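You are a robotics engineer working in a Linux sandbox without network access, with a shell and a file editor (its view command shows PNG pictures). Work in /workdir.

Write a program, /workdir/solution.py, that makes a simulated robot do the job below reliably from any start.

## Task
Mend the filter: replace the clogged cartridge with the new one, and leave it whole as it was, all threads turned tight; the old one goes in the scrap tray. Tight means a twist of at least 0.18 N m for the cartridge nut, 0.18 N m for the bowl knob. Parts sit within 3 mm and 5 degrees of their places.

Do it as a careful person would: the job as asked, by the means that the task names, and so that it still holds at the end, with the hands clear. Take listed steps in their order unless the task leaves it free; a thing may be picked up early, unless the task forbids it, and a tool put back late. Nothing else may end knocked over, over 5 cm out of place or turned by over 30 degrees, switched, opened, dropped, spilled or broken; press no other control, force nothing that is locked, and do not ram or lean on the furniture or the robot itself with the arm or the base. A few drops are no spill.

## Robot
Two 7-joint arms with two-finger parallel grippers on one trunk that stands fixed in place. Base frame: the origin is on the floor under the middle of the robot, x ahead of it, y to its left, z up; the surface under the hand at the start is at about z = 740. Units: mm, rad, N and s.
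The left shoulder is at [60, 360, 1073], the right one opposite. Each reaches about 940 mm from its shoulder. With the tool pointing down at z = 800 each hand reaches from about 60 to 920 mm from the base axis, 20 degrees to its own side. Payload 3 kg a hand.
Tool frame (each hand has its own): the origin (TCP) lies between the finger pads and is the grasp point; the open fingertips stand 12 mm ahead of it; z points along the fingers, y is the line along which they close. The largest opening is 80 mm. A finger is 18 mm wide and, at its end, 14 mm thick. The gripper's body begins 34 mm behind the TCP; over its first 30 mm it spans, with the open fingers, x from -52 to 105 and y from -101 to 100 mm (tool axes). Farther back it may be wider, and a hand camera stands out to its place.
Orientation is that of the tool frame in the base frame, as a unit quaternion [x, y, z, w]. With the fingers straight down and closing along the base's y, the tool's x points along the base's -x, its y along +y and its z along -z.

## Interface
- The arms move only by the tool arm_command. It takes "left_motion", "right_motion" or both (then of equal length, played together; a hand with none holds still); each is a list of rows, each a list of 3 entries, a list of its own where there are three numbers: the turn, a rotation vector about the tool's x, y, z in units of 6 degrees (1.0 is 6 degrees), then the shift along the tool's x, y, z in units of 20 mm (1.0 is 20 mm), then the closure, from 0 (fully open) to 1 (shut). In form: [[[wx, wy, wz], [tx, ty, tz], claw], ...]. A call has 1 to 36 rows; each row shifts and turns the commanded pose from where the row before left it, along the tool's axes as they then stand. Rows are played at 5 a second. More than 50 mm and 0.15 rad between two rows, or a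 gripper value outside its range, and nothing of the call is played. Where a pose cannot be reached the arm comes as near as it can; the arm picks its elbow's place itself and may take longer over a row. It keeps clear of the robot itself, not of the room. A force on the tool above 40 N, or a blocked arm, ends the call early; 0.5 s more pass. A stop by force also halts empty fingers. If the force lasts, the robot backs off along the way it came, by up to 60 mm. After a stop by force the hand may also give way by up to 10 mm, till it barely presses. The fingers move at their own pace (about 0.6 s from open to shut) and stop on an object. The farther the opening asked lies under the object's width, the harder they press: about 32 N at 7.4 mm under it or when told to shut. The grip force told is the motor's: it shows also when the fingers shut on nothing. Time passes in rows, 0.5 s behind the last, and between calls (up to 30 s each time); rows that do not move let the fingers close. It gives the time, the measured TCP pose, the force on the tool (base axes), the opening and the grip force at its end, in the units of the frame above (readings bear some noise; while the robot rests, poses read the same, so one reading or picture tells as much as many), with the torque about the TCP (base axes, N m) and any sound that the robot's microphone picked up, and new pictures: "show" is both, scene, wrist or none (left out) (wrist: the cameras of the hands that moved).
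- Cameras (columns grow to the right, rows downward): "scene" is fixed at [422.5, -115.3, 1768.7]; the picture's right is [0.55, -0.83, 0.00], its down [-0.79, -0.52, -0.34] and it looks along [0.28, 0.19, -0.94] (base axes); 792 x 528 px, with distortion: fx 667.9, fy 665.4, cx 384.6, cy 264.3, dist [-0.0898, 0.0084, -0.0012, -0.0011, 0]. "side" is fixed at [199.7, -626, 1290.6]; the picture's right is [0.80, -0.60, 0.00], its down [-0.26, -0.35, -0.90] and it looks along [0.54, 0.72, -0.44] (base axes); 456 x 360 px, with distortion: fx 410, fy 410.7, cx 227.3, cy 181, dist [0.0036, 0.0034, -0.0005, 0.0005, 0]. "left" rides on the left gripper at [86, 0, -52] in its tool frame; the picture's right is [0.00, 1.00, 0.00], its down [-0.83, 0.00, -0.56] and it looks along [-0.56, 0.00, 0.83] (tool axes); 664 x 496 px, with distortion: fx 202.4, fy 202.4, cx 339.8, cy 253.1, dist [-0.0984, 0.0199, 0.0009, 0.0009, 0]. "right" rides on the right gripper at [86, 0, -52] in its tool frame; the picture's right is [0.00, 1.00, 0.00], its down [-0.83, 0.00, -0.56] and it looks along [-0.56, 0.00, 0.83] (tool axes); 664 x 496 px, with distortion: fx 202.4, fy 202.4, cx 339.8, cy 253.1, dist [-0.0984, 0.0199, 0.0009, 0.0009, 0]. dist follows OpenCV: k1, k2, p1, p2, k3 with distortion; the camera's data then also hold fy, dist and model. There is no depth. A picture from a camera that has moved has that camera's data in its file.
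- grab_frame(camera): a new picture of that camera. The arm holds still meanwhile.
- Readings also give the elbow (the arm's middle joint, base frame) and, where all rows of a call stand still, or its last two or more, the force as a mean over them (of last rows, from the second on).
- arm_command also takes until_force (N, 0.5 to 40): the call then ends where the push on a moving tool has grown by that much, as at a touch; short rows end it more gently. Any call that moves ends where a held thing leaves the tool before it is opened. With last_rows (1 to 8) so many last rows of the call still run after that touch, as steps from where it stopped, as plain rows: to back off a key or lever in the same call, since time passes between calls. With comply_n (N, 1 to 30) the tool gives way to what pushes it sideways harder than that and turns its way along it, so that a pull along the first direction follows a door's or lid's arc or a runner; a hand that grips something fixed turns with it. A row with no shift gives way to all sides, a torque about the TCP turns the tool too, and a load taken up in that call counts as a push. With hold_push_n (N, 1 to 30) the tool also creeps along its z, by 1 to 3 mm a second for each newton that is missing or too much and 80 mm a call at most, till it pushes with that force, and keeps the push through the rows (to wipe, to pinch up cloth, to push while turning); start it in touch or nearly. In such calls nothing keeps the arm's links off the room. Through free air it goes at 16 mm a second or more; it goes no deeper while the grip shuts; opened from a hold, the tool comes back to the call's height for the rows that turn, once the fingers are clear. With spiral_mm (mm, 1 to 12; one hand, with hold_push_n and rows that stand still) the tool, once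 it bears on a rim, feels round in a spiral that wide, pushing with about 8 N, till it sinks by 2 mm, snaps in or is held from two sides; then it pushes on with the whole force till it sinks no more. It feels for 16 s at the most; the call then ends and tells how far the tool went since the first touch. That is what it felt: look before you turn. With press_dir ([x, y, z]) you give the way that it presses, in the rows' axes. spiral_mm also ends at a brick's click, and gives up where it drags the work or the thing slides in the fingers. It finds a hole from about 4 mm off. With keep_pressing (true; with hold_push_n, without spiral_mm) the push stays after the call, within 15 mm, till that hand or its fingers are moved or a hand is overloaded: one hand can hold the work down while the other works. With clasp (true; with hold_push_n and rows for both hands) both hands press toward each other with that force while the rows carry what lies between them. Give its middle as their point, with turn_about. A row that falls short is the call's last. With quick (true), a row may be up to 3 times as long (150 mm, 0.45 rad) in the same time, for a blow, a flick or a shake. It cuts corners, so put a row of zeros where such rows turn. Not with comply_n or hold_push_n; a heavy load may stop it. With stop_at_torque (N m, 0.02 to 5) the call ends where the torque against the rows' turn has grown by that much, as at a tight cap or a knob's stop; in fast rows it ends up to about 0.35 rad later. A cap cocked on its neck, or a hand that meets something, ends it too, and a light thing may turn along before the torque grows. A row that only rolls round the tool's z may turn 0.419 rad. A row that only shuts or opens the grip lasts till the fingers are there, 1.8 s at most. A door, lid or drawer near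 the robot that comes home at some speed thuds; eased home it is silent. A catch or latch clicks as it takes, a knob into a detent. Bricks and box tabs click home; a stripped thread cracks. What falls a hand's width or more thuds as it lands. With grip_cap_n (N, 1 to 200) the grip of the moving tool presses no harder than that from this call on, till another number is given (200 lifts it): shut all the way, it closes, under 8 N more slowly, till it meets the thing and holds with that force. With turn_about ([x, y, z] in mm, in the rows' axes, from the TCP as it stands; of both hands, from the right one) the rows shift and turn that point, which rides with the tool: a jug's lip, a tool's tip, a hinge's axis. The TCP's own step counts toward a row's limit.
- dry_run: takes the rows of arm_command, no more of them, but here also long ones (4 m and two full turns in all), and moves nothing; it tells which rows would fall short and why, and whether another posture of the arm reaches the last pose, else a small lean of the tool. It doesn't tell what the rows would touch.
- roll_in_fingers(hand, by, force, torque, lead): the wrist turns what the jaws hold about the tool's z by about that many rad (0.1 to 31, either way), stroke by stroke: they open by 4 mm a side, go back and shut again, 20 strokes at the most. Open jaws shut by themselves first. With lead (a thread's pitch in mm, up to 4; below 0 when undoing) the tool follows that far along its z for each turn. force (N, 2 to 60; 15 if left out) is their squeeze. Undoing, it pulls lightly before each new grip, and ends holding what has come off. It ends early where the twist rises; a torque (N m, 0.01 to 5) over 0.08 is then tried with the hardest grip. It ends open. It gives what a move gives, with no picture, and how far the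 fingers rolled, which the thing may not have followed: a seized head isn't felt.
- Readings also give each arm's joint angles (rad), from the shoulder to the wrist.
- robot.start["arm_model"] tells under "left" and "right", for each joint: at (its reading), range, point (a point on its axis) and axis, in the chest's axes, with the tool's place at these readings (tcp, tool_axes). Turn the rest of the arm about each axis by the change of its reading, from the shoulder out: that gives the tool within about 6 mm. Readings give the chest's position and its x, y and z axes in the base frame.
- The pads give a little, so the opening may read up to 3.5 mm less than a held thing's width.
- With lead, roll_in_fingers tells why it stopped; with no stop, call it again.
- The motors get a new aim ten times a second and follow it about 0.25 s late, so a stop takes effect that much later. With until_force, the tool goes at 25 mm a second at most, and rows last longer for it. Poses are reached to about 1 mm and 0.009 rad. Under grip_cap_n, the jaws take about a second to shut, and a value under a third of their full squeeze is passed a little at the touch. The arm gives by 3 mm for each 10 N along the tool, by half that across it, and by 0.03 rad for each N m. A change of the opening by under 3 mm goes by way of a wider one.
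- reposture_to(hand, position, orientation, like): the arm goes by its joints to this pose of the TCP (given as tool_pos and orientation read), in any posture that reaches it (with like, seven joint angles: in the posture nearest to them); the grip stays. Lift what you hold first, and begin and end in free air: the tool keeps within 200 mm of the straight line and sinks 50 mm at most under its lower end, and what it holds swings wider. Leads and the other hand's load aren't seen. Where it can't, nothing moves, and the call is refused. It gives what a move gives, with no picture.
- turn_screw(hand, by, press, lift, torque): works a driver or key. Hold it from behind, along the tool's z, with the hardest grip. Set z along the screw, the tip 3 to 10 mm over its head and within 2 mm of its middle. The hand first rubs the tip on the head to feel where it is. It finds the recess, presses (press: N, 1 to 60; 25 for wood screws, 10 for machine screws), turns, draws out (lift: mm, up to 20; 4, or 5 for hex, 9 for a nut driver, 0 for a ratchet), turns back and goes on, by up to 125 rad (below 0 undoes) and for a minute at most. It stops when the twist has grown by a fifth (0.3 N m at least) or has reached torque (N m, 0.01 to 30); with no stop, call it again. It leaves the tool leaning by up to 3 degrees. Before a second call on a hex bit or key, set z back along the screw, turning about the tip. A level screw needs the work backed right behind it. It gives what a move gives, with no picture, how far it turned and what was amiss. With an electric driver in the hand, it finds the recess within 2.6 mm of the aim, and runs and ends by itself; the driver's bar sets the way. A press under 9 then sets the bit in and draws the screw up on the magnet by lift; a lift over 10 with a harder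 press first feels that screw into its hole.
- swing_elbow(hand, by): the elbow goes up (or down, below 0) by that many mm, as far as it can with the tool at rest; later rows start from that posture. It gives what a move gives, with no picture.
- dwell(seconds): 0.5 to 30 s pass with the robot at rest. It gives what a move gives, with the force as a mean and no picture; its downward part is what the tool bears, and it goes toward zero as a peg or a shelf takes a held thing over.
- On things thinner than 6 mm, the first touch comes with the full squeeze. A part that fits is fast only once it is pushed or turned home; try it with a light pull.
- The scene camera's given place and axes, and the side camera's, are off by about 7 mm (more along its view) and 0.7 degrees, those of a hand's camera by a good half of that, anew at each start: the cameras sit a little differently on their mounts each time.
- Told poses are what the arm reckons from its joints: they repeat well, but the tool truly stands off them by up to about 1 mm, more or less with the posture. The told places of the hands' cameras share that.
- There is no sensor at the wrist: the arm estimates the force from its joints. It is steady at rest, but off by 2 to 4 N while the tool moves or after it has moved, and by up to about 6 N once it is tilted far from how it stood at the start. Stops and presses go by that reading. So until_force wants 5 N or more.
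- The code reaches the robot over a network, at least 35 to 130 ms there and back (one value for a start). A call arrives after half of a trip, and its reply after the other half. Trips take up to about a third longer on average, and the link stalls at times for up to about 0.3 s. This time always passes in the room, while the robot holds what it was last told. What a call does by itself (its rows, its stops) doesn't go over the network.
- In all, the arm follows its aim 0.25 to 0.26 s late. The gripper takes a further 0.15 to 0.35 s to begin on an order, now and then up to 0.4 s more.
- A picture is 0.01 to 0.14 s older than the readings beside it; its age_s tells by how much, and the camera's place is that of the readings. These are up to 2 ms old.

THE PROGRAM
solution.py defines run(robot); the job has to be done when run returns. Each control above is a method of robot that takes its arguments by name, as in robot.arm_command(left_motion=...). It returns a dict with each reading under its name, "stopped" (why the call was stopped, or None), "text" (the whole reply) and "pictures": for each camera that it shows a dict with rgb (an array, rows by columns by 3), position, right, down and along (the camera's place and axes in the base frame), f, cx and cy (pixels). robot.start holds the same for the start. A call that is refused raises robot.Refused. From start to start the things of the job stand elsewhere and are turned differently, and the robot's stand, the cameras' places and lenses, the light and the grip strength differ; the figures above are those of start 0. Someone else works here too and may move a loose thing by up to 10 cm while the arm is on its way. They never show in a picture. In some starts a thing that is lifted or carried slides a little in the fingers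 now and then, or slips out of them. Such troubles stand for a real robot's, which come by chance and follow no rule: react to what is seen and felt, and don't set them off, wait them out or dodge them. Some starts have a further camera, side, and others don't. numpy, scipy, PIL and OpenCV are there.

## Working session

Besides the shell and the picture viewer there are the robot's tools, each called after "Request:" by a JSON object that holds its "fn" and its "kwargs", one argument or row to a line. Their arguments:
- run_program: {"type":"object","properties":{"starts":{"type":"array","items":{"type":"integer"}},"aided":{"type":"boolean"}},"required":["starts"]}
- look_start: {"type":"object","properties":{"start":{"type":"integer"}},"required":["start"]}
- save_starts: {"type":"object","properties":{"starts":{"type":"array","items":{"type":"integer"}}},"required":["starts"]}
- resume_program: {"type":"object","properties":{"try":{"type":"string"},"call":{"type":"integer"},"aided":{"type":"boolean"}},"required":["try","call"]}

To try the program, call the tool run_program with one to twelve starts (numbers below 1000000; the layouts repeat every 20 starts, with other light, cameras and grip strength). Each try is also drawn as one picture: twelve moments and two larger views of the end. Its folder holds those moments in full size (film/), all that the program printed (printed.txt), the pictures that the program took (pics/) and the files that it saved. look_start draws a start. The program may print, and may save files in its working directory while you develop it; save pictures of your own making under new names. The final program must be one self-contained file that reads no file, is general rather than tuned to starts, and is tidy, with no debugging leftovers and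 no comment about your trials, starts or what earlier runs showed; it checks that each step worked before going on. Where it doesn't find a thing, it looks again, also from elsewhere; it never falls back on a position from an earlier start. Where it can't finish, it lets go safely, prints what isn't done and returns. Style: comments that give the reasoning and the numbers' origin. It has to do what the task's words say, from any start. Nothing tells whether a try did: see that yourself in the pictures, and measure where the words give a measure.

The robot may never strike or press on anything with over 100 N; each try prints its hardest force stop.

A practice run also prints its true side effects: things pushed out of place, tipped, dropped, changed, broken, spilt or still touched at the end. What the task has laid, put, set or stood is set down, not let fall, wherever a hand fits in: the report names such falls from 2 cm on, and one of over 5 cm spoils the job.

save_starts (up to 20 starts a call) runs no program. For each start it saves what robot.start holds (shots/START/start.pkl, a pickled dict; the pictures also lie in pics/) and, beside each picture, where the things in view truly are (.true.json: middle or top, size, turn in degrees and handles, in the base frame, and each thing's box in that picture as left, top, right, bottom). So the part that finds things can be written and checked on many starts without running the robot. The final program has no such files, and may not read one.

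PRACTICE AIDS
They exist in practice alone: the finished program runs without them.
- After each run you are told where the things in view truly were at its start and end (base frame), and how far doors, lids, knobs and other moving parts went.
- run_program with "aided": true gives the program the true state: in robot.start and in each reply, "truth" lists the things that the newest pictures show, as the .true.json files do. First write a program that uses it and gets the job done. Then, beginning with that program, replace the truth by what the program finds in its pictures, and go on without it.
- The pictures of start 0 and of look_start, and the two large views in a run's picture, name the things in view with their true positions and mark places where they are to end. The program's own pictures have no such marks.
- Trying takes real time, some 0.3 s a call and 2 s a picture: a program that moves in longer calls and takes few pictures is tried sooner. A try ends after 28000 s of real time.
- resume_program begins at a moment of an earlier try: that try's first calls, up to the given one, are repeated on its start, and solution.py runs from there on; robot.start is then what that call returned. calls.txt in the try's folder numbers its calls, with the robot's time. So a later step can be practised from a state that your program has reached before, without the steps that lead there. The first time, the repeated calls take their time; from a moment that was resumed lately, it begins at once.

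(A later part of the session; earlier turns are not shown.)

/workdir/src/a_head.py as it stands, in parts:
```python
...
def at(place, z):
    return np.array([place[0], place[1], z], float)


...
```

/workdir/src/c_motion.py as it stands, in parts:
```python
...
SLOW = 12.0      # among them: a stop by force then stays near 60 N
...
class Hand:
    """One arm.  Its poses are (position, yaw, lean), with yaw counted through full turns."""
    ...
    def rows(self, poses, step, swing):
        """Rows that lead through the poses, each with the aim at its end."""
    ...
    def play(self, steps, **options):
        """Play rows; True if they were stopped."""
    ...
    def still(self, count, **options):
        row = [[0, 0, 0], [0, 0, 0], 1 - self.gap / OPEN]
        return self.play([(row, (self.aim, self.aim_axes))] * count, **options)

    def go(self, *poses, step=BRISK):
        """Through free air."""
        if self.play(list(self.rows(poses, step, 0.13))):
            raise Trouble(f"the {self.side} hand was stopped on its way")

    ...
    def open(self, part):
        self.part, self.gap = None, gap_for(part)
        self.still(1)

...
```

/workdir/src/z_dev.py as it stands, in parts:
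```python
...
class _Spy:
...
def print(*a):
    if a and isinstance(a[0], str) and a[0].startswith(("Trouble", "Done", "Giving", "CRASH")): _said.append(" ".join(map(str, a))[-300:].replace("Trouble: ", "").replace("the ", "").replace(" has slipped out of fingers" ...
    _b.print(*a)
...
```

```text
                                                                                                                                                                                                                                                                                                                                                                                                                                                                                                                                                                                                                                                                                                                                                                                                                                                                                                                                                                                                                                                                                                                                                                                                                                                                                                                                                                                                                                                                                                                                                                                                                                                                                                                                                                                                                                                                                                                                                                                                                                                    cpu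 60 | filter bowl slip | filter bowl is nowhere to be seen | fingers closed to 26.0 mm, not on filter bowl | fingers closed to 26.0 mm, not on filter bowl | fingers closed to 26.0 mm, not on filter bowl | filter bowl is nowhere to be seen | filter bowl is nowhere to be seen | filter bowl is nowhere to be seen | Giving up: 8 tries with filter bowl have failed.  Not done: take off filter bowl, take off cartridge nut, scrap clogged cartridge, put on new cartridge, put on cartridge nut, put on filter bowl, put on bowl knob

start 148: the program ran to its end; ended at 47 s after 24 calls; force stops 0; side effects: none; picture: runs/023_start148/film.png
truly, at the start (base frame, mm): new cartridge middle [698.0, 47.0, 766.0], turned -52.0 degrees; filter bowl middle [750.0, -80.0, 818.0], turned -90.0 degrees; cartridge nut middle [750.0, -80.0, 830.0], turned -90.0 degrees; bowl knob middle [750.0, -80.0, 879.0], turned -90.0 degrees; clogged cartridge middle [750.0, -80.0, 796.0], turned -90.0 degrees; scrap tray top [755.0, -360.0, 744.0], turned -90.0 degrees; scrap tray middle [755.0, -360.0, 757.0], turned -90.0 degrees
truly, at the end (base frame, mm): new cartridge middle [698.0, 47.0, 766.0], turned -52.0 degrees; filter bowl middle [750.0, -80.0, 818.0], turned -90.0 degrees; cartridge nut middle [750.0, -80.0, 830.0], turned -90.0 degrees; bowl knob middle [750.0, -80.0, 879.0], turned -90.0 degrees; clogged cartridge middle [750.0, -80.0, 796.0], turned -90.0 degrees; scrap tray top [755.0, -360.0, 744.0], turned -90.0 degrees
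                                                                                                                                                                                                                                                                                                                                                                                                                                                                                                                                                                                                                                                                                                                                                                                                                                                                                                                                                                                                                                                                                                                                                                                                                                                                                                                                                                                                                                                                                                                                                                                                                                                                                                                                                                                                                                                                                                                                                                                                                                                                                                                                                                                                                                                                                                                                                 cpu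 4 | Giving up: left hand cannot reach [750. -80. 985.].  Not done: take off bowl knob, take off filter bowl, take off cartridge nut, scrap clogged cartridge, put on new cartridge, put on cartridge nut, put on filter bowl, put on bowl knob

start 151: the program ran to its end; ended at 1379 s after 401 calls; force stops 0; side effects: none; picture: runs/023_start151/film.png
truly, at the start (base frame, mm): new cartridge middle [498.0, 187.0, 766.0], turned -42.0 degrees; filter bowl middle [600.0, 20.0, 818.0], turned -90.0 degrees; cartridge nut middle [600.0, 20.0, 830.0], turned -90.0 degrees; bowl knob middle [600.0, 20.0, 879.0], turned -90.0 degrees; clogged cartridge middle [600.0, 20.0, 796.0], turned -90.0 degrees; scrap tray top [605.0, -260.0, 744.0], turned -90.0 degrees; scrap tray middle [605.0, -260.0, 757.0], turned -90.0 degrees
truly, at the end (base frame, mm): new cartridge middle [600.0, 19.0, 796.0], turned -85.0 degrees; filter bowl middle [600.0, 20.0, 818.0], turned -90.0 degrees; cartridge nut middle [600.0, 20.0, 830.0], turned 125.0 degrees; bowl knob middle [600.0, 20.0, 879.0], turned -97.0 degrees; clogged cartridge middle [606.0, -256.0, 770.0], turned -114.0 degrees; scrap tray top [605.0, -260.0, 744.0], turned -90.0 degrees; scrap tray middle [605.0, -260.0, 757.0], turned -90.0 degrees
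                                                                                                                                                                                                                                                                                                                                                                                                                                                                                                                                                                                                                                                                                                                                                                                                                                                                                                                                                                                                                                                                                                                                                                                                                                                                                                                                                                                                                                                                                                                                                                                                                                                                                                                                                                                                                                                                                                                                                                                                                                                                                                                                                                                                                                                                                                                                                                                                                                                                                                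                                                                     cpu 67 | bowl knob slip | DONE

start 152: the program ran to its end; ended at 1275 s after 362 calls; force stops 0; side effects: none; picture: runs/023_start152/film.png
truly, at the start (base frame, mm): new cartridge middle [649.0, 86.0, 766.0], turned 129.0 degrees; filter bowl middle [550.0, -30.0, 818.0], turned -90.0 degrees; cartridge nut middle [550.0, -30.0, 830.0], turned -90.0 degrees; bowl knob middle [550.0, -30.0, 879.0], turned -90.0 degrees; clogged cartridge middle [550.0, -30.0, 796.0], turned -90.0 degrees; scrap tray top [555.0, -310.0, 744.0], turned -90.0 degrees; scrap tray middle [555.0, -310.0, 757.0], turned -90.0 degrees
truly, at the end (base frame, mm): new cartridge middle [550.0, -30.0, 796.0], turned 125.0 degrees; filter bowl middle [550.0, -30.0, 818.0], turned -89.0 degrees; cartridge nut middle [550.0, -30.0, 830.0], turned -89.0 degrees; bowl knob middle [550.0, -30.0, 879.0], turned -122.0 degrees; clogged cartridge middle [555.0, -308.0, 770.0], turned -118.0 degrees; scrap tray top [555.0, -310.0, 744.0], turned -90.0 degrees; scrap tray middle [555.0, -310.0, 757.0], turned -90.0 degrees
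                                                                                                                                                                                                                                                                                                                                                                                                                                                                                                                                                                                                                                                                                                                                                                                                                                                                                                                                                                                                                                                                                                                                                                                                                                                                                                                                                                                                                                                                                                                                                                                                                                                                                                                                                                                                                                                                                                                                                                                                                                                                                                                                                                                                                                                                                                                                                                                                                                                                                                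                                              cpu 46 | filter bowl slip | cartridge nut slip | DONE

start 154: the program ran to its end; ended at 1128 s after 342 calls; force stops 0; side effects: none; picture: runs/023_start154/film.png
truly, at the start (base frame, mm): new cartridge middle [688.0, 51.0, 766.0], turned -127.0 degrees; filter bowl middle [650.0, -80.0, 818.0], turned -90.0 degrees; cartridge nut middle [650.0, -80.0, 830.0], turned -90.0 degrees; bowl knob middle [650.0, -80.0, 879.0], turned -90.0 degrees; clogged cartridge middle [650.0, -80.0, 796.0], turned -90.0 degrees; scrap tray top [655.0, -360.0, 744.0], turned -90.0 degrees
truly, at the end (base frame, mm): new cartridge middle [650.0, -79.0, 796.0], turned -161.0 degrees; filter bowl middle [651.0, -80.0, 818.0], turned -93.0 degrees; cartridge nut middle [650.0, -80.0, 830.0], turned -120.0 degrees; bowl knob middle [650.0, -80.0, 879.0], turned -127.0 degrees; clogged cartridge middle [652.0, -357.0, 770.0], turned -115.0 degrees; scrap tray top [655.0, -360.0, 744.0], turned -90.0 degrees; scrap tray middle [655.0, -360.0, 757.0], turned -90.0 degrees
                                                                                                                                                                                                                                                                                                                                                                                                                                                                                                                                                                                                                                                                                                                                                                                                                                                                                                                                                                                                                                                                                                                                                                                                                                                                                     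                                                                                                                                                                                                                                                                                                                                                                                                                                                                                                                                                                                                                                                                                                                                                                                                                                                                                                                                                                                                                                                                                                                                                                                                                                                         cpu 45 | filter bowl slip | new cartridge slip | DONE

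start 155: the program ran to its end; ended at 1272 s after 333 calls; force stops 0; side effects: none; picture: runs/023_start155/film.png
truly, at the start (base frame, mm): new cartridge middle [455.0, 135.0, 766.0], turned -71.0 degrees; filter bowl middle [550.0, 20.0, 818.0], turned -90.0 degrees; cartridge nut middle [550.0, 20.0, 830.0], turned -90.0 degrees; bowl knob middle [550.0, 20.0, 879.0], turned -90.0 degrees; clogged cartridge middle [550.0, 20.0, 796.0], turned -90.0 degrees; scrap tray top [555.0, -260.0, 744.0], turned -90.0 degrees; scrap tray middle [555.0, -260.0, 757.0], turned -90.0 degrees
truly, at the end (base frame, mm): new cartridge middle [550.0, 21.0, 796.0], turned -85.0 degrees; filter bowl middle [551.0, 21.0, 818.0], turned -89.0 degrees; cartridge nut middle [550.0, 20.0, 830.0], turned -55.0 degrees; bowl knob middle [550.0, 20.0, 879.0], turned -123.0 degrees; clogged cartridge middle [553.0, -260.0, 770.0], turned -116.0 degrees; scrap tray top [555.0, -260.0, 744.0], turned -90.0 degrees; scrap tray middle [555.0, -260.0, 757.0], turned -90.0 degrees
                                                                                                                                                                                                                                                                                                                                                                                                                                                                                                                                                                                                                                                                                                                                                                                                                                                                                                                                                                                                                                                                                                                                                                                                                                                                                                                                    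                                                                                                                                                                                                                                                                                                                                                                                                                                                                                                                                                                                                                                                                                                                                                                                                                                                                                                                                                                                                                                                                                                                                                                                                                                                  cpu 39 | DONE
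```

```bash
cd /workdir; cat tr.sh; W=260 ./tr.sh runs/023_start159 "Trouble" 8 30 1 2>/dev/null || true; grep -n "Trouble" runs/023_start159/printed.txt
```

```text
#!/bin/bash
# tr.sh run pattern before after max
grep -v -E '^[0-9]+ grab_frame' runs/$1/printed.txt | sed -E 's/ arm_ / /; s/ Mz \S+//; s/\(right hand\)//; s/; the commanded pose is now the measured one//; s/ +/ /g; s/\.0([],])/\1/g; s/\(None, 0, array\(\[0., 0., 1.\]\)\)//g; s/array//g' | grep -E -m${5:-1} -B${3:-5} -A${4:-5} "$2" | cut -c1-${W:-230}
86:Trouble: the filter bowl has slipped out of the fingers
124:Trouble: the filter bowl is nowhere to be seen
157:Trouble: the fingers closed to 26.0 mm, not on the filter bowl
187:Trouble: the fingers closed to 26.0 mm, not on the filter bowl
217:Trouble: the fingers closed to 26.0 mm, not on the filter bowl
251:Trouble: the filter bowl is nowhere to be seen
288:Trouble: the filter bowl is nowhere to be seen
320:Trouble: the filter bowl is nowhere to be seen
```

View /workdir/runs/023_start159/film.png

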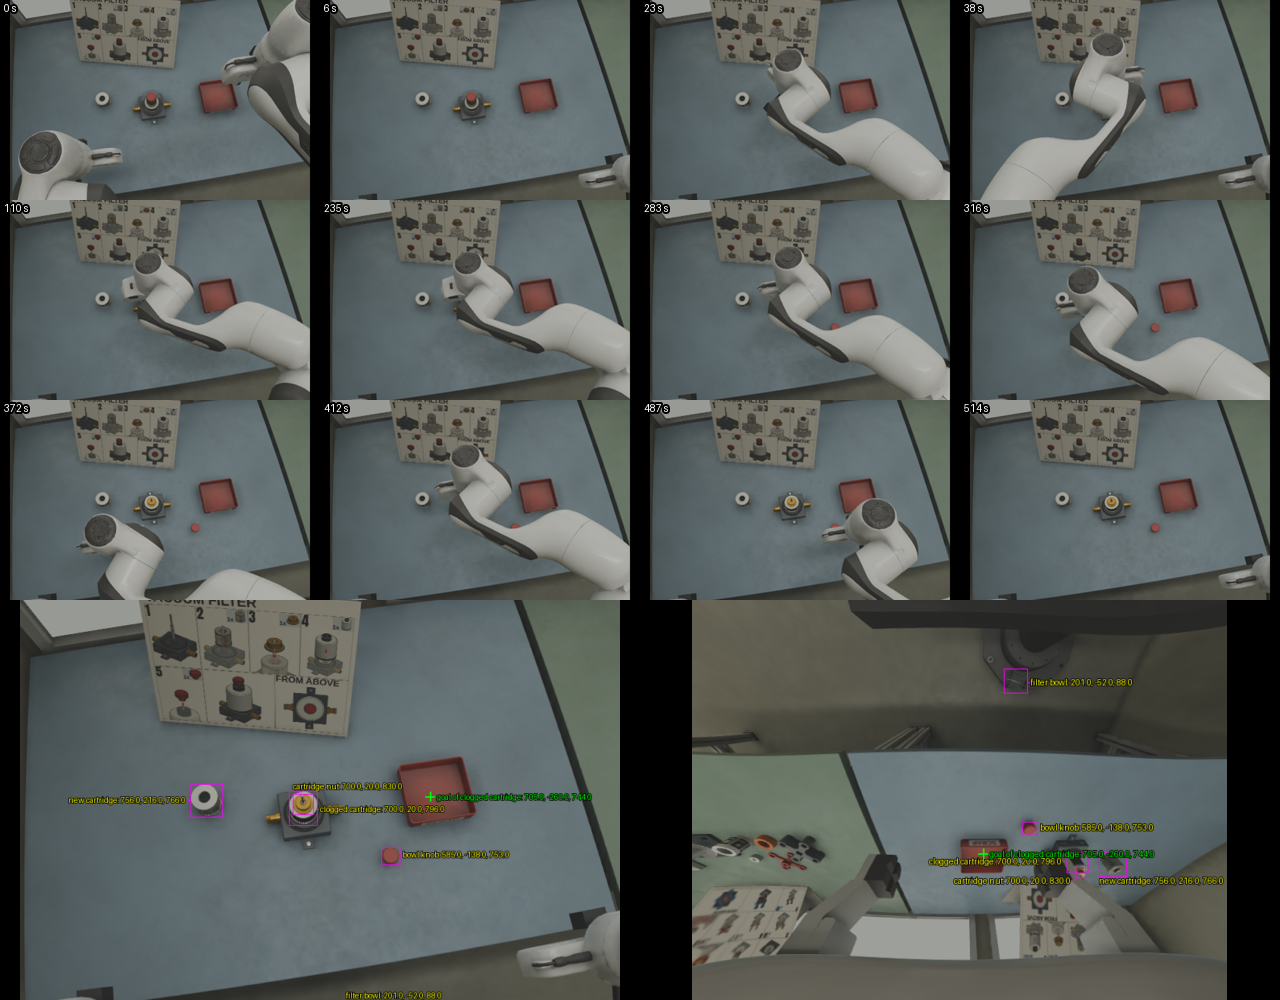

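```bash
cd /workdir && W=260 ./tr.sh 023_start159 "Trouble" 14 22 1; cat slips.py; for n in 018 020 023; do python3 slips.py $n; done
```

```text
58 [282.8] [7] r p [701.1, 19.7, 917.7] yl 0.03 0.002 F [0.9, 0.2, -1.5] op 64.0 0.1 q [-0.1, 1.1, 0.5] el [309, -227, 1238] 
59 [284] [3] r p [700.6, 20.3, 887.9] yl 0.03 -0.000 F [-0.3, -1, -2.3] op 64.0 0.1 q [-0.1, 1, 0.5] el [314, -224, 1227] 
 ## on stud filter bowl -0.2 0.61
61 [285.5] [4, 7] r p [700.5, 20.4, 867.8] yl 0.03 -0.000 F [2, 0.6, -0.6] op 64.0 0.1 q [-0.1, 1, 0.5] el [318, -222, 1219] 
62 [286.6] [3, 7] r p [700.7, 20.3, 863.9] yl 0.03 -0.000 F [1.4, 1.8, 0.6] op 64.0 0.1 q [-0.1, 1, 0.5] el [318, -222, 1217] 
63 [287.8] [1] r p [700.7, 20.5, 864.1] yl 0.03 0.002 F [1, 2.6, 1.6] op 37.6 29.6 q [-0.1, 1, 0.6] el [318, -221, 1216] 
 ## grip filter bowl [700.7 20.5 770. ] [0.46 0.01 0. ] 0.53
65 [289.3] [4, 14] r p [700.6, 20.7, 873.3] yl 0.03 -0.000 F [1.9, -0.5, 0] op 37.6 29.9 q [-0.1, 1, 0.5] el [316, -223, 1221] 
66 [292.1] [11] r p [700.9, 20.4, 995.3] yl 0.03 0.002 F [0.7, -0.3, -4] op 37.6 30.2 q [-0.1, 1.2, 0.5] el [296, -233, 1259] 
 ## hold filter bowl same 0.64 fit 0.62 0 [-2. -0.06 0.2 ] [698.89 21.28 901.4 ]
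 ## moved new cartridge [757. 214. 740.] [762.2 208.6 740. ] 0.78
 ## stance right filter bowl -0.03 0.0 0.03 56.0
69 [295.2] [7] r p [521.7, -60.9, 996.6] yl -0.02 0.006 F [1.5, -0.4, -2.1] op 37.6 29.4 q [-0, 0.9, 0.6] el [156, -303, 1380] 
70 [297.3] [11] r p [523.1, -60.1, 926.9] yl -0.03 0.006 F [0.6, 0.3, -1.6] op 26.0 0.0 q [-0, 0.7, 0.6] el [187, -288, 1365] heard: thud, thud | stopped in row 8 : the held thing left the tool
Trouble: the filter bowl has slipped out of the fingers
71 [298.4] [1] r p [522.7, -60.3, 927.2] yl -0.03 0.004 F [-1.2, 1.5, -0.5] op 64.0 0.0 q [-0, 0.7, 0.6] el [187, -288, 1365] 
72 [300.2] [6] r p [665.9, -0.3, 972.8] yl -0.00 0.006 F [-0.5, -0.7, -0.5] op 64.0 0.0 q [-0.1, 1.1, 0.6] el [274, -248, 1292] 
73 [301] [1] r p [665.6, 0.7, 971.5] yl 0.00 -0.004 F [-0.7, 0.6, -1.4] op 64.0 0.1 q [-0.1, 1.1, 0.6] el [273, -247, 1293] 
 ## spot filter bowl ([700, 20, 765], 0.27, 0) ([705, 21, 796], 0.41, 28) ([846, 84, 740], 0.32, 0) (False, 0, 0)
75 [304.2] [8] r p [513.7, -147.4, 970.9] yl 0.00 -0.002 F [-0.6, 0.3, -0.6] op 64.0 0.0 q [0, 0.8, 0.4] el [134, -325, 1389] 
76 [305] [1] r p [513.8, -145.9, 971.8] yl 0.00 0.002 F [0.6, 0.5, -0.8] op 64.0 0.1 q [0, 0.8, 0.4] el [134, -325, 1389] 
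 ## spot filter bowl ([700, 20, 769], 0.25, 0) ([702, 25, 796], 0.28, 28) ([810, -296, 740], 0.39, 0) (False, 0, 0)
78 [308.6] [10] r p [523.1, 140.6, 971.9] yl -0.00 -0.004 F [0.8, -0.3, -1.4] op 64.0 0.1 q [-0.1, 1, 0.9] el [230, -212, 1309] 
79 [309.4] [1] r p [523.1, 141.6, 971.4] yl -0.00 -0.006 F [1, 0.1, -1.6] op 64.0 0.1 q [-0.1, 1, 0.9] el [230, -212, 1309] 
 ## spot filter bowl ([700, 20, 768], 0.34, 0) ([689, 8, 796], 0.46, 28) ([635, 48, 740], 0.41, 0) (False, 0, 0)
 ## stance right filter bowl 0.03 0 0.03 42.77
82 [312.9] [8] r p [687.8, 8.9, 931.2] yl 0.02 0.006 F [-0.5, 0.3, -1.5] op 64.0 0.1 q [-0.1, 1, 0.6] el [300, -242, 1260] 
83 [313.6] [1] r p [689, 7.7, 931.6] yl 0.03 -0.004 F [0.2, 0.2, 0.6] op 64.0 0.2 q [-0.1, 1, 0.6] el [300, -241, 1260] 
 ## spot filter bowl ([700, 20, 766], 0.26, 0) ([702, 14, 796], 0.41, 28) ([805, -5, 740], 0.28, 0) (False, 0, 0)
85 [315.6] [4] r p [627.9, 81.5, 972.1] yl 0.00 0.000 F [0.7, 0.1, 0] op 64.0 0.0 q [-0.1, 1.1, 0.7] el [271, -221, 1279] 
86 [316.4] [1] r p [628, 83.2, 972.3] yl 0.00 0.002 F [0.3, -0.7, 0.4] op 64.0 0.1 q [-0.1, 1.1, 0.7] el [272, -220, 1279] 
 ## spot filter bowl ([700, 20, 768], 0.25, 0) ([699, 25, 796], 0.51, 28) ([794, -35, 740], 0.36, 0) (False, 0, 0)
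 ## stance right filter bowl 0.04 0 0.04 127.77
89 [319.2] [4] r p [699.1, 25.3, 930.5] yl 0.04 0.004 F [-0.1, -0.3, -1.2] op 64.0 0.0 q [-0.1, 1.1, 0.6] el [309, -231, 1240] 
90 [320] [1] r p [699.1, 25.5, 931.1] yl 0.03 0.004 F [0.1, -0.6, -1.1] op 64.0 0.1 q [-0.1, 1.1, 0.6] el [309, -231, 1241] 
 ## spot filter bowl ([700, 20, 766], 0.28, 0) ([707, 29, 796], 0.42, 28) ([804, -18, 740], 0.28, 0) (False, 0, 0)
92 [322.3] [6] r p [702.6, -142.6, 972.8] yl 0.00 -0.006 F [0, 0, 0] op 64.0 0.1 q [-0.1, 1, 0.4] el [273, -301, 1314] 
import re,sys,glob
for run in sorted(glob.glob('runs/'+sys.argv[1]+'*')):
    L=open(run+'/printed.txt').read().split('\n')
    for i,l in enumerate(L):
        m=re.match(r'Trouble: the (.*) has slipped',l)
        if not m: continue
        ps=[re.search(r'^(\d+) \[.*? [lr] p (\[.*?\]).* op (\S+)',x) for x in L[max(0,i-14):i]]
        ps=[f'{p[1]}{p[2]}{p[3]}' for p in ps if p][-3:]
        T=lambda xs:[t[0] for x in xs if 'T:' in x for t in [re.search(r'(?<='+m[1]+r' )\[.*?\] yaw \S+ tilt \S+',x)] if t]
        b=T(L[:i]); a=T(L[i:i+12])
        print(run[5:],m[1],*ps,'|',b[-2:],a[-1:], 'LEFT' if 'left the tool' in ''.join(L[i-3:i]) else '')
018_start112 filter bowl 53[549.2, -29.2, 873.6]37.6 54[549.9, -29.3, 995.6]37.6 57[362.6, -87.3, 995.9]27.6 | [] [] 
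018_start114 cartridge nut 82[650.5, -79.7, 844.7]27.5 84[650.3, -80.2, 853.1]27.5 85[649.5, -79.6, 919.0]16.3 | [] [] 
018_start115 cartridge nut 82[549.4, 20.0, 844.9]28.1 84[549.7, 19.8, 854.6]27.9 85[549.2, 19.4, 915.7]16.3 | [] [] LEFT
018_start116 cartridge nut 87[749.6, -79.9, 919.7]28.3 90[579.2, 18.7, 919.8]28.1 91[580.0, 18.6, 901.1]16.2 | [] [] LEFT
018_start117 new cartridge 419[533.9, 240.4, 784.6]53.8 442[532.6, 241.6, 835.1]54.0 444[532.6, 241.6, 834.9]42.0 | [] [] LEFT
020_start113 filter bowl 65[549.2, -79.7, 874.2]37.8 66[549.1, -79.5, 996.0]37.8 69[347.8, -184.2, 996.7]25.9 | [] [] 
020_start117 cartridge nut 249[536.1, 121.3, 757.3]28.1 251[536.3, 120.9, 766.7]28.1 252[536.9, 120.7, 919.2]16.0 | [] [] 
020_start120 clogged cartridge 110[699.2, 20.4, 811.8]53.9 112[699.4, 20.6, 821.6]53.9 113[699.2, 20.3, 944.3]42.0 | [] [] 
020_start120 new cartridge 163[702.0, 299.3, 791.9]54.6 164[701.1, 299.4, 943.9]54.6 167[546.0, -92.3, 943.6]42.0 | [] [] LEFT
020_start121 new cartridge 142[595.6, 28.0, 791.5]54.6 143[595.9, 28.4, 944.4]54.6 146[514.1, 41.9, 944.0]42.0 | [] [] LEFT
020_start123 filter bowl 66[649.9, -79.6, 996.1]37.5 69[470.3, -156.4, 995.9]37.5 70[471.8, -156.4, 884.2]25.8 | [] [] LEFT
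020_start123 cartridge nut 114[650.2, -80.4, 849.9]28.2 116[649.7, -80.8, 860.3]28.2 117[649.5, -79.9, 919.0]15.6 | [] [] LEFT
020_start123 new cartridge 186[677.3, 24.1, 791.6]53.7 187[677.8, 24.2, 944.5]53.7 190[598.8, 108.1, 944.3]42.0 | [] [] LEFT
020_start127 cartridge nut 93[700.4, -80.0, 855.7]28.4 94[700.7, -79.8, 919.5]28.4 97[593.9, 7.6, 918.7]16.4 | [] [] LEFT
020_start130 clogged cartridge 114[650.4, 20.1, 811.9]54.1 116[650.4, 19.7, 821.7]54.1 117[650.2, 20.3, 886.6]42.0 | [] [] LEFT
023_start140 filter bowl 63[700.2, 19.9, 864.0]37.6 65[700.1, 19.8, 874.2]37.6 66[700.2, 20.4, 981.4]25.6 | [] [] LEFT
023_start151 bowl knob 46[599.9, 20.9, 921.1]32.9 49[470.2, -126.5, 920.9]32.9 50[469.3, -125.8, 799.4]0.0 | [] [] 
023_start152 filter bowl 63[550.9, -29.4, 863.6]37.8 65[550.4, -29.5, 873.4]37.8 66[549.2, -29.5, 957.6]25.7 | [] [] LEFT
023_start152 cartridge nut 109[550.2, -30.0, 860.6]28.5 110[550.5, -30.0, 918.8]28.5 113[392.8, 85.5, 918.9]16.0 | [] [] LEFT
023_start154 filter bowl 63[649.6, -79.5, 863.5]37.6 65[649.8, -80.0, 873.6]37.6 66[650.0, -79.5, 986.3]25.8 | [] [] LEFT
023_start154 new cartridge 157[688.4, 50.9, 781.3]53.9 159[688.4, 51.2, 792.0]53.9 160[688.3, 51.8, 860.9]42.0 | [] [] LEFT
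023_start157 new cartridge 216[544.0, -261.5, 781.9]54.0 218[544.0, -261.7, 791.9]54.0 219[543.6, -261.7, 944.1]41.4 | [] [] 
023_start159 filter bowl 66[700.9, 20.4, 995.3]37.6 69[521.7, -60.9, 996.6]37.6 70[523.1, -60.1, 926.9]26.0 | [] [] LEFT
```

```bash
cd /workdir && ls runs/023_start159/pics | head -80 | tr '\n' ' '; grep -n "grab_frame" runs/023_start159/printed.txt | sed -n 15,30p; ls runs/023_start159/film
```

```text
000_left.json 000_left.png 000_right.json 000_right.png 000_scene.json 000_scene.png 000_side.json 000_side.png 006_scene.json 006_scene.png 007_left.json 007_left.png 008_right.json 008_right.png 012_right.json 012_right.png 015_right.json 015_right.png 018_right.json 018_right.png 020_right.json 020_right.png 028_left.json 028_left.png 030_left.json 030_left.png 032_left.json 032_left.png 041_right.json 041_right.png 056_right.json 056_right.png 059_right.json 059_right.png 064_right.json 064_right.png 068_right.json 068_right.png 074_right.json 074_right.png 078_right.json 078_right.png 081_right.json 081_right.png 089_right.json 089_right.png 092_right.json 092_right.png 095_right.json 095_right.png 099_right.json 099_right.png 103_right.json 103_right.png 107_right.json 107_right.png 110_right.json 110_right.png 113_right.json 113_right.png 116_right.json 116_right.png 120_right.json 120_right.png 123_right.json 123_right.png 127_right.json 127_right.png 130_right.json 130_right.png 134_right.json 134_right.png 146_right.json 146_right.png 149_right.json 149_right.png 153_right.json 153_right.png 156_right.json 156_right.png 65:55 grab_frame ['right']
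71:60 grab_frame ['right']
76:64 grab_frame ['right']
80:67 grab_frame ['right']
90:74 grab_frame ['right']
94:77 grab_frame ['right']
98:80 grab_frame ['right']
103:84 grab_frame ['right']
107:87 grab_frame ['right']
112:91 grab_frame ['right']
116:94 grab_frame ['right']
121:97 grab_frame ['right']
127:100 grab_frame ['right']
131:103 grab_frame ['right']
135:106 grab_frame ['right']
140:110 grab_frame ['right']
00_0s.png
01_6s.png
02_23s.png
03_38s.png
04_110s.png
05_235s.png
06_283s.png
07_316s.png
08_372s.png
09_412s.png
10_487s.png
11_514s.png
```

```bash
cd /workdir && python3 -c "
from PIL import Image
fs=['068','074','078','081','089','092']
im=Image.new('RGB',(664*3,496*2))
for i,f in enumerate(fs): im.paste(Image.open(f'runs/023_start159/pics/{f}_right.png'),(664*(i%3),496*(i//3)))
im.save('/tmp/m.png')"
```

```text
(no output)
```

View /tmp/m.png

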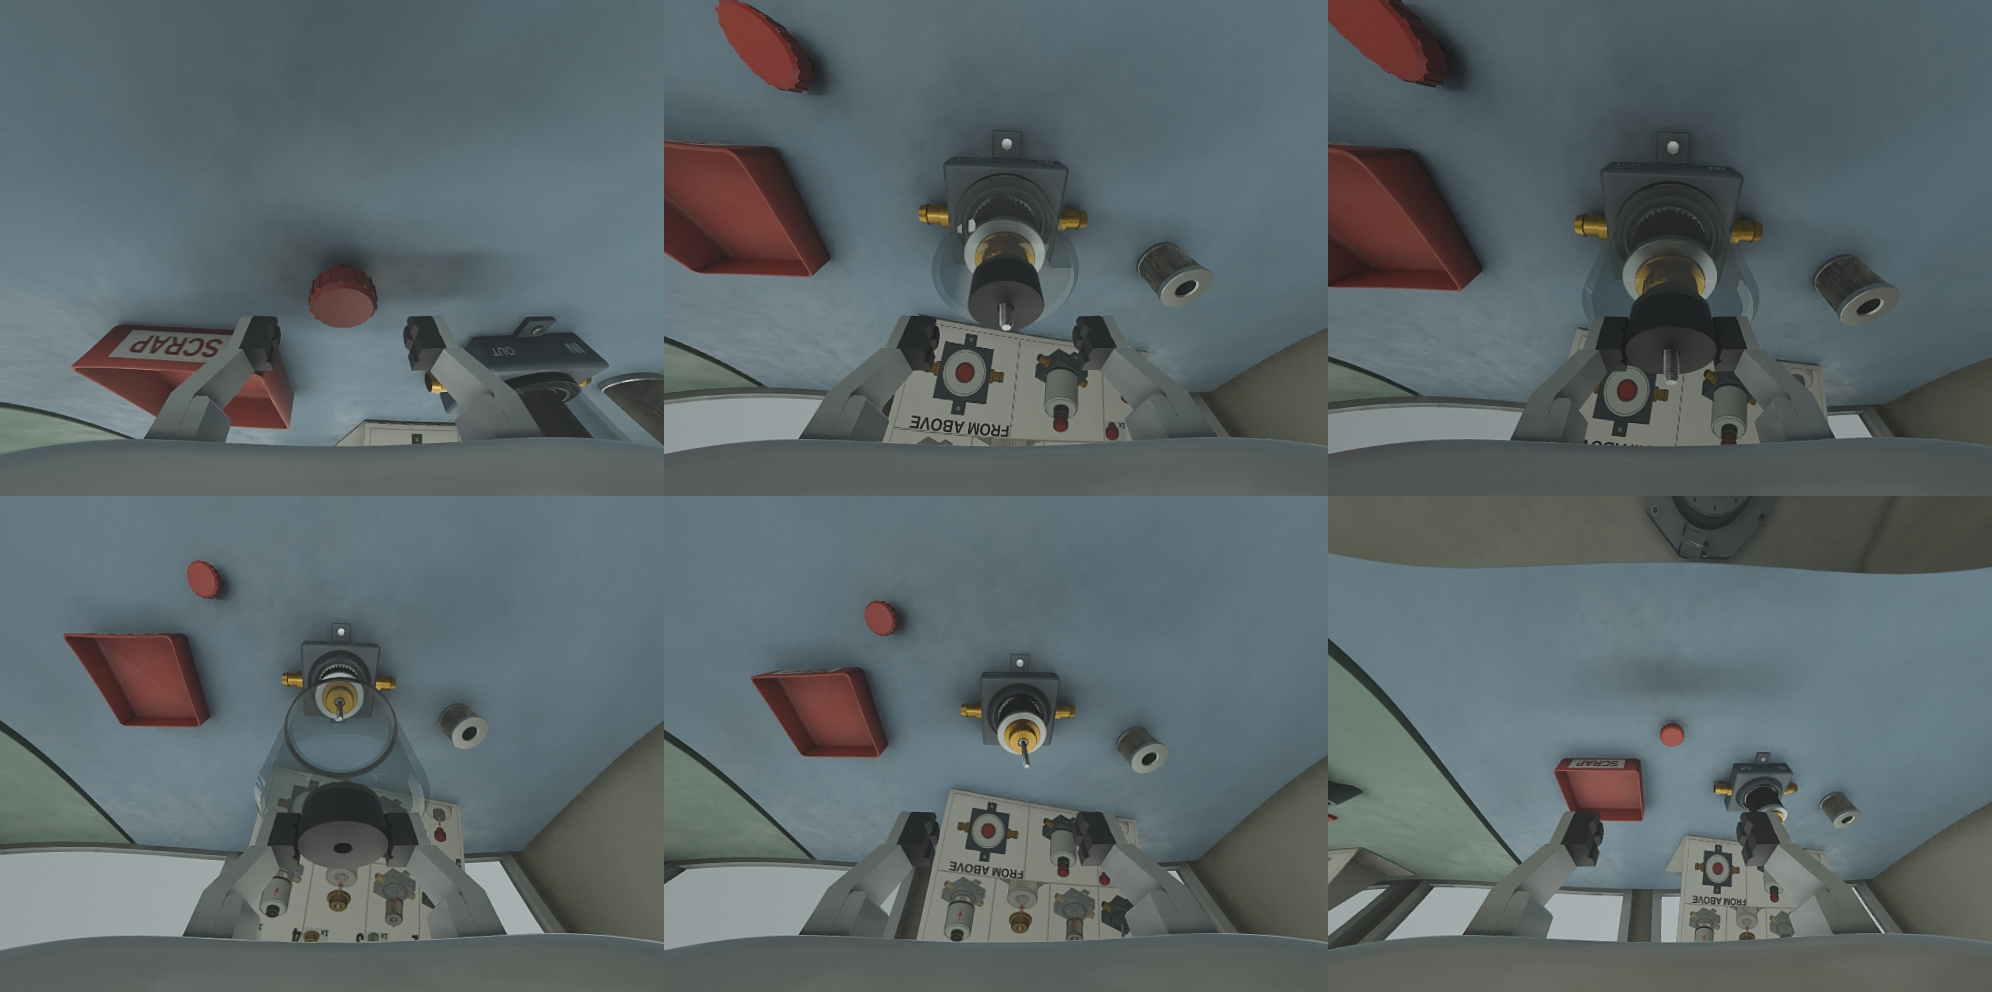

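```bash
cd /workdir && grep -n -E "29[0-9]\.[0-9]" runs/023_start159/calls.txt | cut -c1-150 | head -20; cat src/z_exp.py; cat src/z_drop.py
```

```text
66:66 292.1 s arm_command
67:67 292.1 s grab_frame
68:68 293.2 s dry_run
69:69 295.2 s arm_command
70:70 297.3 s arm_command
71:71 298.4 s arm_command

def _run(robot):
    hand = Hand(robot, "right"); hand.gap = 44
    top = hand.aim + 3 * UP
    for yaw in (0, -1.0, 1.5, 3.0, 0):
        hand.go((top, hand.yaw, 0), (top, yaw, 0))
        hand.play(list(hand.rows([(top - 10 * UP, yaw, 0)], 0.4, 0.05)), until_force=7)
        hand.still(3)
    hand.go((top - 0.5 * UP, 0, 0))
    r = robot.roll_in_fingers(hand="right", by=2.5 * math.tau, force=25, torque=0.3, lead=PITCH)
def run(robot):
    _run(_Spy(robot))

# ================================================================= DEV ONLY: drop test
_SEED = 2
_travel = Job.travel
_plan = {}
def _dropping(self, hand, pose):
    part = hand.part
    if part in _plan and (apart(hand.foot, self.stud) < 8) != (apart(pose[0], self.stud) < 8):
        d = _plan.pop(part)
        way = (pose[0] + hand.position)[:2] - 2 * self.stud; way /= np.linalg.norm(way)
        hand.go((at(self.stud + way * d, hand.aim[2]), *(pose[1:] if part is NEW else (hand.yaw, hand.lean))))
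        print(f"Trouble: DROP {part.name} at {d:.0f}")
        gap = hand.gap; hand.gap = part.width + 8; hand.still(3)
        hand.go((hand.aim + 25 * UP, hand.yaw, hand.lean))
        hand.gap = gap; hand.still(1)
    return _travel(self, hand, pose)
Job.travel = _dropping

def _run(robot):
    rng = np.random.default_rng([_SEED, int(abs(sum(robot.start["right_tool_pos"])) * 10)])
    for part, low, high in ((KNOB, 12, 16), (BOWL, 6, 35), (OLD, 9, 85), (NEW, 9, 85))[int(rng.uniform() < 0.6):]:
        _plan[part] = rng.uniform(low, high)
    job = Job(robot)
    job.survey(); job.measure_filter()
    for step in [(job.take_off, KNOB), (job.take_off, BOWL), (job.take_off, NUT), (job.scrap, OLD), (job.put_on, NEW)]:
        try:
            job.persist(*step); print("Trouble: OK")
        except Trouble as t:
            print("Giving up", t)
            if job.on_stud(step[1]): break
    job.withdraw()
TRIES = 4
```

```bash
cd /workdir && mkdir -p old/src_023 && cp src/*.py old/src_023/ && cat > src/z_exp.py <<'EOF'

def _run(robot):
    hand = Hand(robot, "right"); hand.gap = 26
    try:
        hand.go((at([522.5, -60.3], 874.0), -0.03, 0), step=SLOW)
    except Trouble as t:
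        print("Trouble", t)
    for i in range(30):
        o = robot.grab_frame(camera="right" if i < 12 else "scene")
        print(o.get("clock"))
        if i >= 12: _time.sleep(0.25)
def run(robot):
    _run(_Spy(robot))
EOF
cat src/a_head.py src/b_vision.py src/c_motion.py src/d_job.py src/z_dev.py src/z_exp.py > solution.py
```

```text
(no output)
```

Request:
{"fn": "resume_program", "kwargs": {
  "try": "023_start159",
  "call": 69,
  "aided": true
}}

```text
start 159: the program ran to its end; ended at 304 s after 31 calls; force stops 0; side effects: none; picture: runs/024_start159/film.png
truly, at the start (base frame, mm): new cartridge middle [756.0, 216.0, 766.0], turned -157.0 degrees; filter bowl middle [700.0, 20.0, 818.0], turned -90.0 degrees; cartridge nut middle [700.0, 20.0, 830.0], turned -90.0 degrees; bowl knob middle [700.0, 20.0, 879.0], turned -90.0 degrees; clogged cartridge middle [700.0, 20.0, 796.0], turned -90.0 degrees; scrap tray top [705.0, -260.0, 744.0], turned -90.0 degrees; scrap tray middle [705.0, -260.0, 757.0], turned -90.0 degrees
truly, at the end (base frame, mm): new cartridge middle [756.0, 216.0, 766.0], turned -157.0 degrees; filter bowl middle [391.0, -151.0, 788.0], turned -10.0 degrees; cartridge nut middle [700.0, 20.0, 830.0], turned -90.0 degrees; bowl knob middle [585.0, -138.0, 753.0], turned -96.0 degrees; clogged cartridge middle [700.0, 20.0, 796.0], turned -90.0 degrees; scrap tray top [705.0, -260.0, 744.0], turned -90.0 degrees; scrap tray middle [705.0, -260.0, 757.0], turned -90.0 degrees
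        T: new cartridge [756.0, 216.0, 766.0] yaw -157.0 tilt 0 ; filter bowl [521.0, -61.0, 950.0] yaw -97.0 tilt 0 ; cartridge nut [700.0, 20.0, 830.0] yaw -90.0 tilt 0 ; bowl knob [585.0, -138.0, 753.0] yaw -96.0 tilt 0 ; clogged cartridge [700.0, 20.0, 796.0] yaw -90.0 tilt 0 ; scrap tray [705.0, -260.0, 757.0] yaw -90.0 tilt 0
1 [297.3] arm_ [11] r p [522.5, -60.2, 927.0] yl -0.03 -0.004 F [0.4, 0.2, -1.7] Mz -0.05 op 26.0 0.0 q [-0.0, 0.7, 0.6] el [186, -288, 1365] heard: thud | stopped in row 8 (right hand): the held thing left the tool; the commanded pose is now the measured one
        T: filter bowl [390.0, -150.0, 788.0] yaw -10.0 tilt 179
Trouble the right hand was stopped on its way
2 grab_frame ['right']
        T: filter bowl [390.0, -151.0, 788.0] yaw -10.0 tilt 179
None
3 grab_frame ['right']
None
4 grab_frame ['right']
        T: filter bowl [390.0, -151.0, 788.0] yaw -10.0 tilt 180
None
5 grab_frame ['right']
        T: filter bowl [391.0, -151.0, 788.0] yaw -10.0 tilt 180
None
6 grab_frame ['right']
None
7 grab_frame ['right']
None
8 grab_frame ['right']
None
9 grab_frame ['right']
None
10 grab_frame ['right']
None
11 grab_frame ['right']
None
12 grab_frame ['right']
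None
13 grab_frame ['right']
None
14 grab_frame ['scene']
None
15 grab_frame ['scene']
None
16 grab_frame ['scene']
None
17 grab_frame ['scene']
None
18 grab_frame ['scene']
None
19 grab_frame ['scene']
None
20 grab_frame ['scene']
None
21 grab_frame ['scene']
None
22 grab_frame ['scene']
None
23 grab_frame ['scene']
None
24 grab_frame ['scene']
None
25 grab_frame ['scene']
None
26 grab_frame ['scene']
None
27 grab_frame ['scene']
None
28 grab_frame ['scene']
None
29 grab_frame ['scene']
None
30 grab_frame ['scene']
None
31 grab_frame ['scene']
None
```

```bash
cd /workdir && cat > src/z_exp.py <<'EOF'

def _run(robot):
    hand = Hand(robot, "right"); hand.gap = 26
    try:
        hand.go((at([522.5, -60.3], 960.0), -0.03, 0), step=SLOW+1)
    except Trouble as t:
        print("Trouble", t)
    for i in range(24):
        o = robot.grab_frame(camera="right")
    hand.still(1)
def run(robot):
    _run(_Spy(robot))
EOF
cat src/a_head.py src/b_vision.py src/c_motion.py src/d_job.py src/z_dev.py src/z_exp.py > solution.py
```

```text
(no output)
```

Request:
{"fn": "resume_program", "kwargs": {
  "try": "023_start159",
  "call": 69,
  "aided": true
}}

```text
start 159: the program ran to its end; ended at 299 s after 26 calls; force stops 0; side effects: vf bowl is still touched; picture: runs/025_start159/film.png
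truly, at the start (base frame, mm): new cartridge middle [756.0, 216.0, 766.0], turned -157.0 degrees; filter bowl middle [700.0, 20.0, 818.0], turned -90.0 degrees; cartridge nut middle [700.0, 20.0, 830.0], turned -90.0 degrees; bowl knob middle [700.0, 20.0, 879.0], turned -90.0 degrees; clogged cartridge middle [700.0, 20.0, 796.0], turned -90.0 degrees; scrap tray top [705.0, -260.0, 744.0], turned -90.0 degrees; scrap tray middle [705.0, -260.0, 757.0], turned -90.0 degrees
truly, at the end (base frame, mm): new cartridge middle [756.0, 216.0, 766.0], turned -157.0 degrees; filter bowl middle [523.0, -60.0, 913.0], turned -98.0 degrees; cartridge nut middle [700.0, 20.0, 830.0], turned -90.0 degrees; bowl knob middle [585.0, -138.0, 753.0], turned -96.0 degrees; clogged cartridge middle [700.0, 20.0, 796.0], turned -90.0 degrees; scrap tray top [705.0, -260.0, 744.0], turned -90.0 degrees; scrap tray middle [705.0, -260.0, 757.0], turned -90.0 degrees
        T: new cartridge [756.0, 216.0, 766.0] yaw -157.0 tilt 0 ; filter bowl [521.0, -61.0, 950.0] yaw -97.0 tilt 0 ; cartridge nut [700.0, 20.0, 830.0] yaw -90.0 tilt 0 ; bowl knob [585.0, -138.0, 753.0] yaw -96.0 tilt 0 ; clogged cartridge [700.0, 20.0, 796.0] yaw -90.0 tilt 0 ; scrap tray [705.0, -260.0, 757.0] yaw -90.0 tilt 0
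1 [296.3] arm_ [3] r p [522.7, -60.4, 960.9] yl -0.04 -0.004 F [-2.0, 0.1, -1.9] Mz 0.0 op 37.6 30.2 q [-0.0, 0.8, 0.6] el [171, -295, 1373] 
        T: filter bowl [522.0, -60.0, 914.0] yaw -98.0 tilt 0 rel [-0.7, 0.4, -46.9]
2 grab_frame ['right']
        T: filter bowl [523.0, -60.0, 914.0] yaw -98.0 tilt 0
3 grab_frame ['right']
4 grab_frame ['right']
5 grab_frame ['right']
6 grab_frame ['right']
        T: filter bowl [523.0, -60.0, 913.0] yaw -98.0 tilt 0
7 grab_frame ['right']
8 grab_frame ['right']
        T: filter bowl [522.0, -60.0, 913.0] yaw -98.0 tilt 0
9 grab_frame ['right']
        T: filter bowl [523.0, -60.0, 913.0] yaw -98.0 tilt 0
10 grab_frame ['right']
11 grab_frame ['right']
        T: filter bowl [522.0, -60.0, 913.0] yaw -98.0 tilt 0
12 grab_frame ['right']
13 grab_frame ['right']
14 grab_frame ['right']
15 grab_frame ['right']
16 grab_frame ['right']
        T: filter bowl [523.0, -60.0, 913.0] yaw -98.0 tilt 0
17 grab_frame ['right']
18 grab_frame ['right']
19 grab_frame ['right']
20 grab_frame ['right']
21 grab_frame ['right']
22 grab_frame ['right']
23 grab_frame ['right']
24 grab_frame ['right']
25 grab_frame ['right']
26 [299.0] arm_ [1] r p [522.8, -60.3, 960.4] yl -0.04 -0.004 F [-1.3, 0.1, -1.9] Mz 0.0 op 37.6 30.5 q [-0.0, 0.8, 0.6] el [171, -295, 1373]
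```

```bash
cd /workdir && cat > src/z_exp.py <<'EOF'

def _run(robot):
    hand = Hand(robot, "right"); hand.gap = 26
    hand.still(3, grip_cap_n=10)
    try:
        hand.go((at([522.5, -60.3], 874.0), -0.03, 0), step=SLOW)
    except Trouble as t:
        print("Trouble", t)
    for i in range(3):
        o = robot.grab_frame(camera="right")
def run(robot):
    _run(_Spy(robot))
EOF
cat src/a_head.py src/b_vision.py src/c_motion.py src/d_job.py src/z_dev.py src/z_exp.py > solution.py
```

```text
(no output)
```

Request:
{"fn": "resume_program", "kwargs": {
  "try": "023_start159",
  "call": 69,
  "aided": true
}}

```text
start 159: the program ran to its end; ended at 299 s after 5 calls; force stops 0; side effects: vf bowl is still touched; picture: runs/026_start159/film.png
truly, at the start (base frame, mm): new cartridge middle [756.0, 216.0, 766.0], turned -157.0 degrees; filter bowl middle [700.0, 20.0, 818.0], turned -90.0 degrees; cartridge nut middle [700.0, 20.0, 830.0], turned -90.0 degrees; bowl knob middle [700.0, 20.0, 879.0], turned -90.0 degrees; clogged cartridge middle [700.0, 20.0, 796.0], turned -90.0 degrees; scrap tray top [705.0, -260.0, 744.0], turned -90.0 degrees; scrap tray middle [705.0, -260.0, 757.0], turned -90.0 degrees
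truly, at the end (base frame, mm): new cartridge middle [756.0, 216.0, 766.0], turned -157.0 degrees; filter bowl middle [523.0, -60.0, 827.0], turned -98.0 degrees; cartridge nut middle [700.0, 20.0, 830.0], turned -90.0 degrees; bowl knob middle [585.0, -138.0, 753.0], turned -96.0 degrees; clogged cartridge middle [700.0, 20.0, 796.0], turned -90.0 degrees; scrap tray top [705.0, -260.0, 744.0], turned -90.0 degrees; scrap tray middle [705.0, -260.0, 757.0], turned -90.0 degrees
        T: new cartridge [756.0, 216.0, 766.0] yaw -157.0 tilt 0 ; filter bowl [521.0, -61.0, 950.0] yaw -97.0 tilt 0 ; cartridge nut [700.0, 20.0, 830.0] yaw -90.0 tilt 0 ; bowl knob [585.0, -138.0, 753.0] yaw -96.0 tilt 0 ; clogged cartridge [700.0, 20.0, 796.0] yaw -90.0 tilt 0 ; scrap tray [705.0, -260.0, 757.0] yaw -90.0 tilt 0
1 [296.3] arm_ [3, 10] r p [521.8, -60.8, 996.8] yl -0.03 0.006 F [0.2, -0.6, -2.2] Mz -0.07 op 37.6 9.1 q [-0.0, 0.9, 0.6] el [156, -302, 1380] 
        T: filter bowl [521.0, -61.0, 950.0] yaw -98.0 tilt 0 rel [-0.8, -0.2, -46.8]
2 [299.1] arm_ [11] r p [523.3, -59.9, 873.7] yl -0.03 -0.002 F [-0.2, 0.3, -1.4] Mz -0.09 op 37.6 9.6 q [-0.1, 0.6, 0.7] el [214, -274, 1348] 
        T: filter bowl [523.0, -60.0, 827.0] yaw -98.0 tilt 0 rel [-0.3, -0.1, -46.7]
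3 grab_frame ['right']
4 grab_frame ['right']
5 grab_frame ['right']
```

```bash
cd /workdir && cat > src/z_exp.py <<'EOF'

def _run(robot):
    hand = Hand(robot, "right"); hand.gap = 26
    hand.play(list(hand.rows([(at([522.5, -60.3], 874.0), -0.03, 0)], SLOW, 0.13)), grip_cap_n=10)
    for i in range(3):
        o = robot.grab_frame(camera="right")
def run(robot):
    _run(_Spy(robot))
EOF
cat src/a_head.py src/b_vision.py src/c_motion.py src/d_job.py src/z_dev.py src/z_exp.py > solution.py
```

```text
(no output)
```

Request:
{"fn": "resume_program", "kwargs": {
  "try": "023_start159",
  "call": 69,
  "aided": true
}}

```text
start 159: the program ran to its end; ended at 298 s after 4 calls; force stops 0; side effects: vf bowl is still touched; picture: runs/027_start159/film.png
truly, at the start (base frame, mm): new cartridge middle [756.0, 216.0, 766.0], turned -157.0 degrees; filter bowl middle [700.0, 20.0, 818.0], turned -90.0 degrees; cartridge nut middle [700.0, 20.0, 830.0], turned -90.0 degrees; bowl knob middle [700.0, 20.0, 879.0], turned -90.0 degrees; clogged cartridge middle [700.0, 20.0, 796.0], turned -90.0 degrees; scrap tray top [705.0, -260.0, 744.0], turned -90.0 degrees; scrap tray middle [705.0, -260.0, 757.0], turned -90.0 degrees
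truly, at the end (base frame, mm): new cartridge middle [756.0, 216.0, 766.0], turned -157.0 degrees; filter bowl middle [523.0, -60.0, 828.0], turned -98.0 degrees; cartridge nut middle [700.0, 20.0, 830.0], turned -90.0 degrees; bowl knob middle [585.0, -138.0, 753.0], turned -96.0 degrees; clogged cartridge middle [700.0, 20.0, 796.0], turned -90.0 degrees; scrap tray top [705.0, -260.0, 744.0], turned -90.0 degrees; scrap tray middle [705.0, -260.0, 757.0], turned -90.0 degrees
        T: new cartridge [756.0, 216.0, 766.0] yaw -157.0 tilt 0 ; filter bowl [521.0, -61.0, 950.0] yaw -97.0 tilt 0 ; cartridge nut [700.0, 20.0, 830.0] yaw -90.0 tilt 0 ; bowl knob [585.0, -138.0, 753.0] yaw -96.0 tilt 0 ; clogged cartridge [700.0, 20.0, 796.0] yaw -90.0 tilt 0 ; scrap tray [705.0, -260.0, 757.0] yaw -90.0 tilt 0
1 [297.9] arm_ [11, 10] r p [522.9, -60.1, 875.1] yl -0.03 -0.004 F [-0.8, 1.6, -1.8] Mz -0.01 op 37.6 9.6 q [-0.1, 0.6, 0.7] el [213, -275, 1348] 
        T: filter bowl [523.0, -60.0, 828.0] yaw -98.0 tilt 0 rel [0.1, 0.1, -47.1]
2 grab_frame ['right']
3 grab_frame ['right']
4 grab_frame ['right']
```

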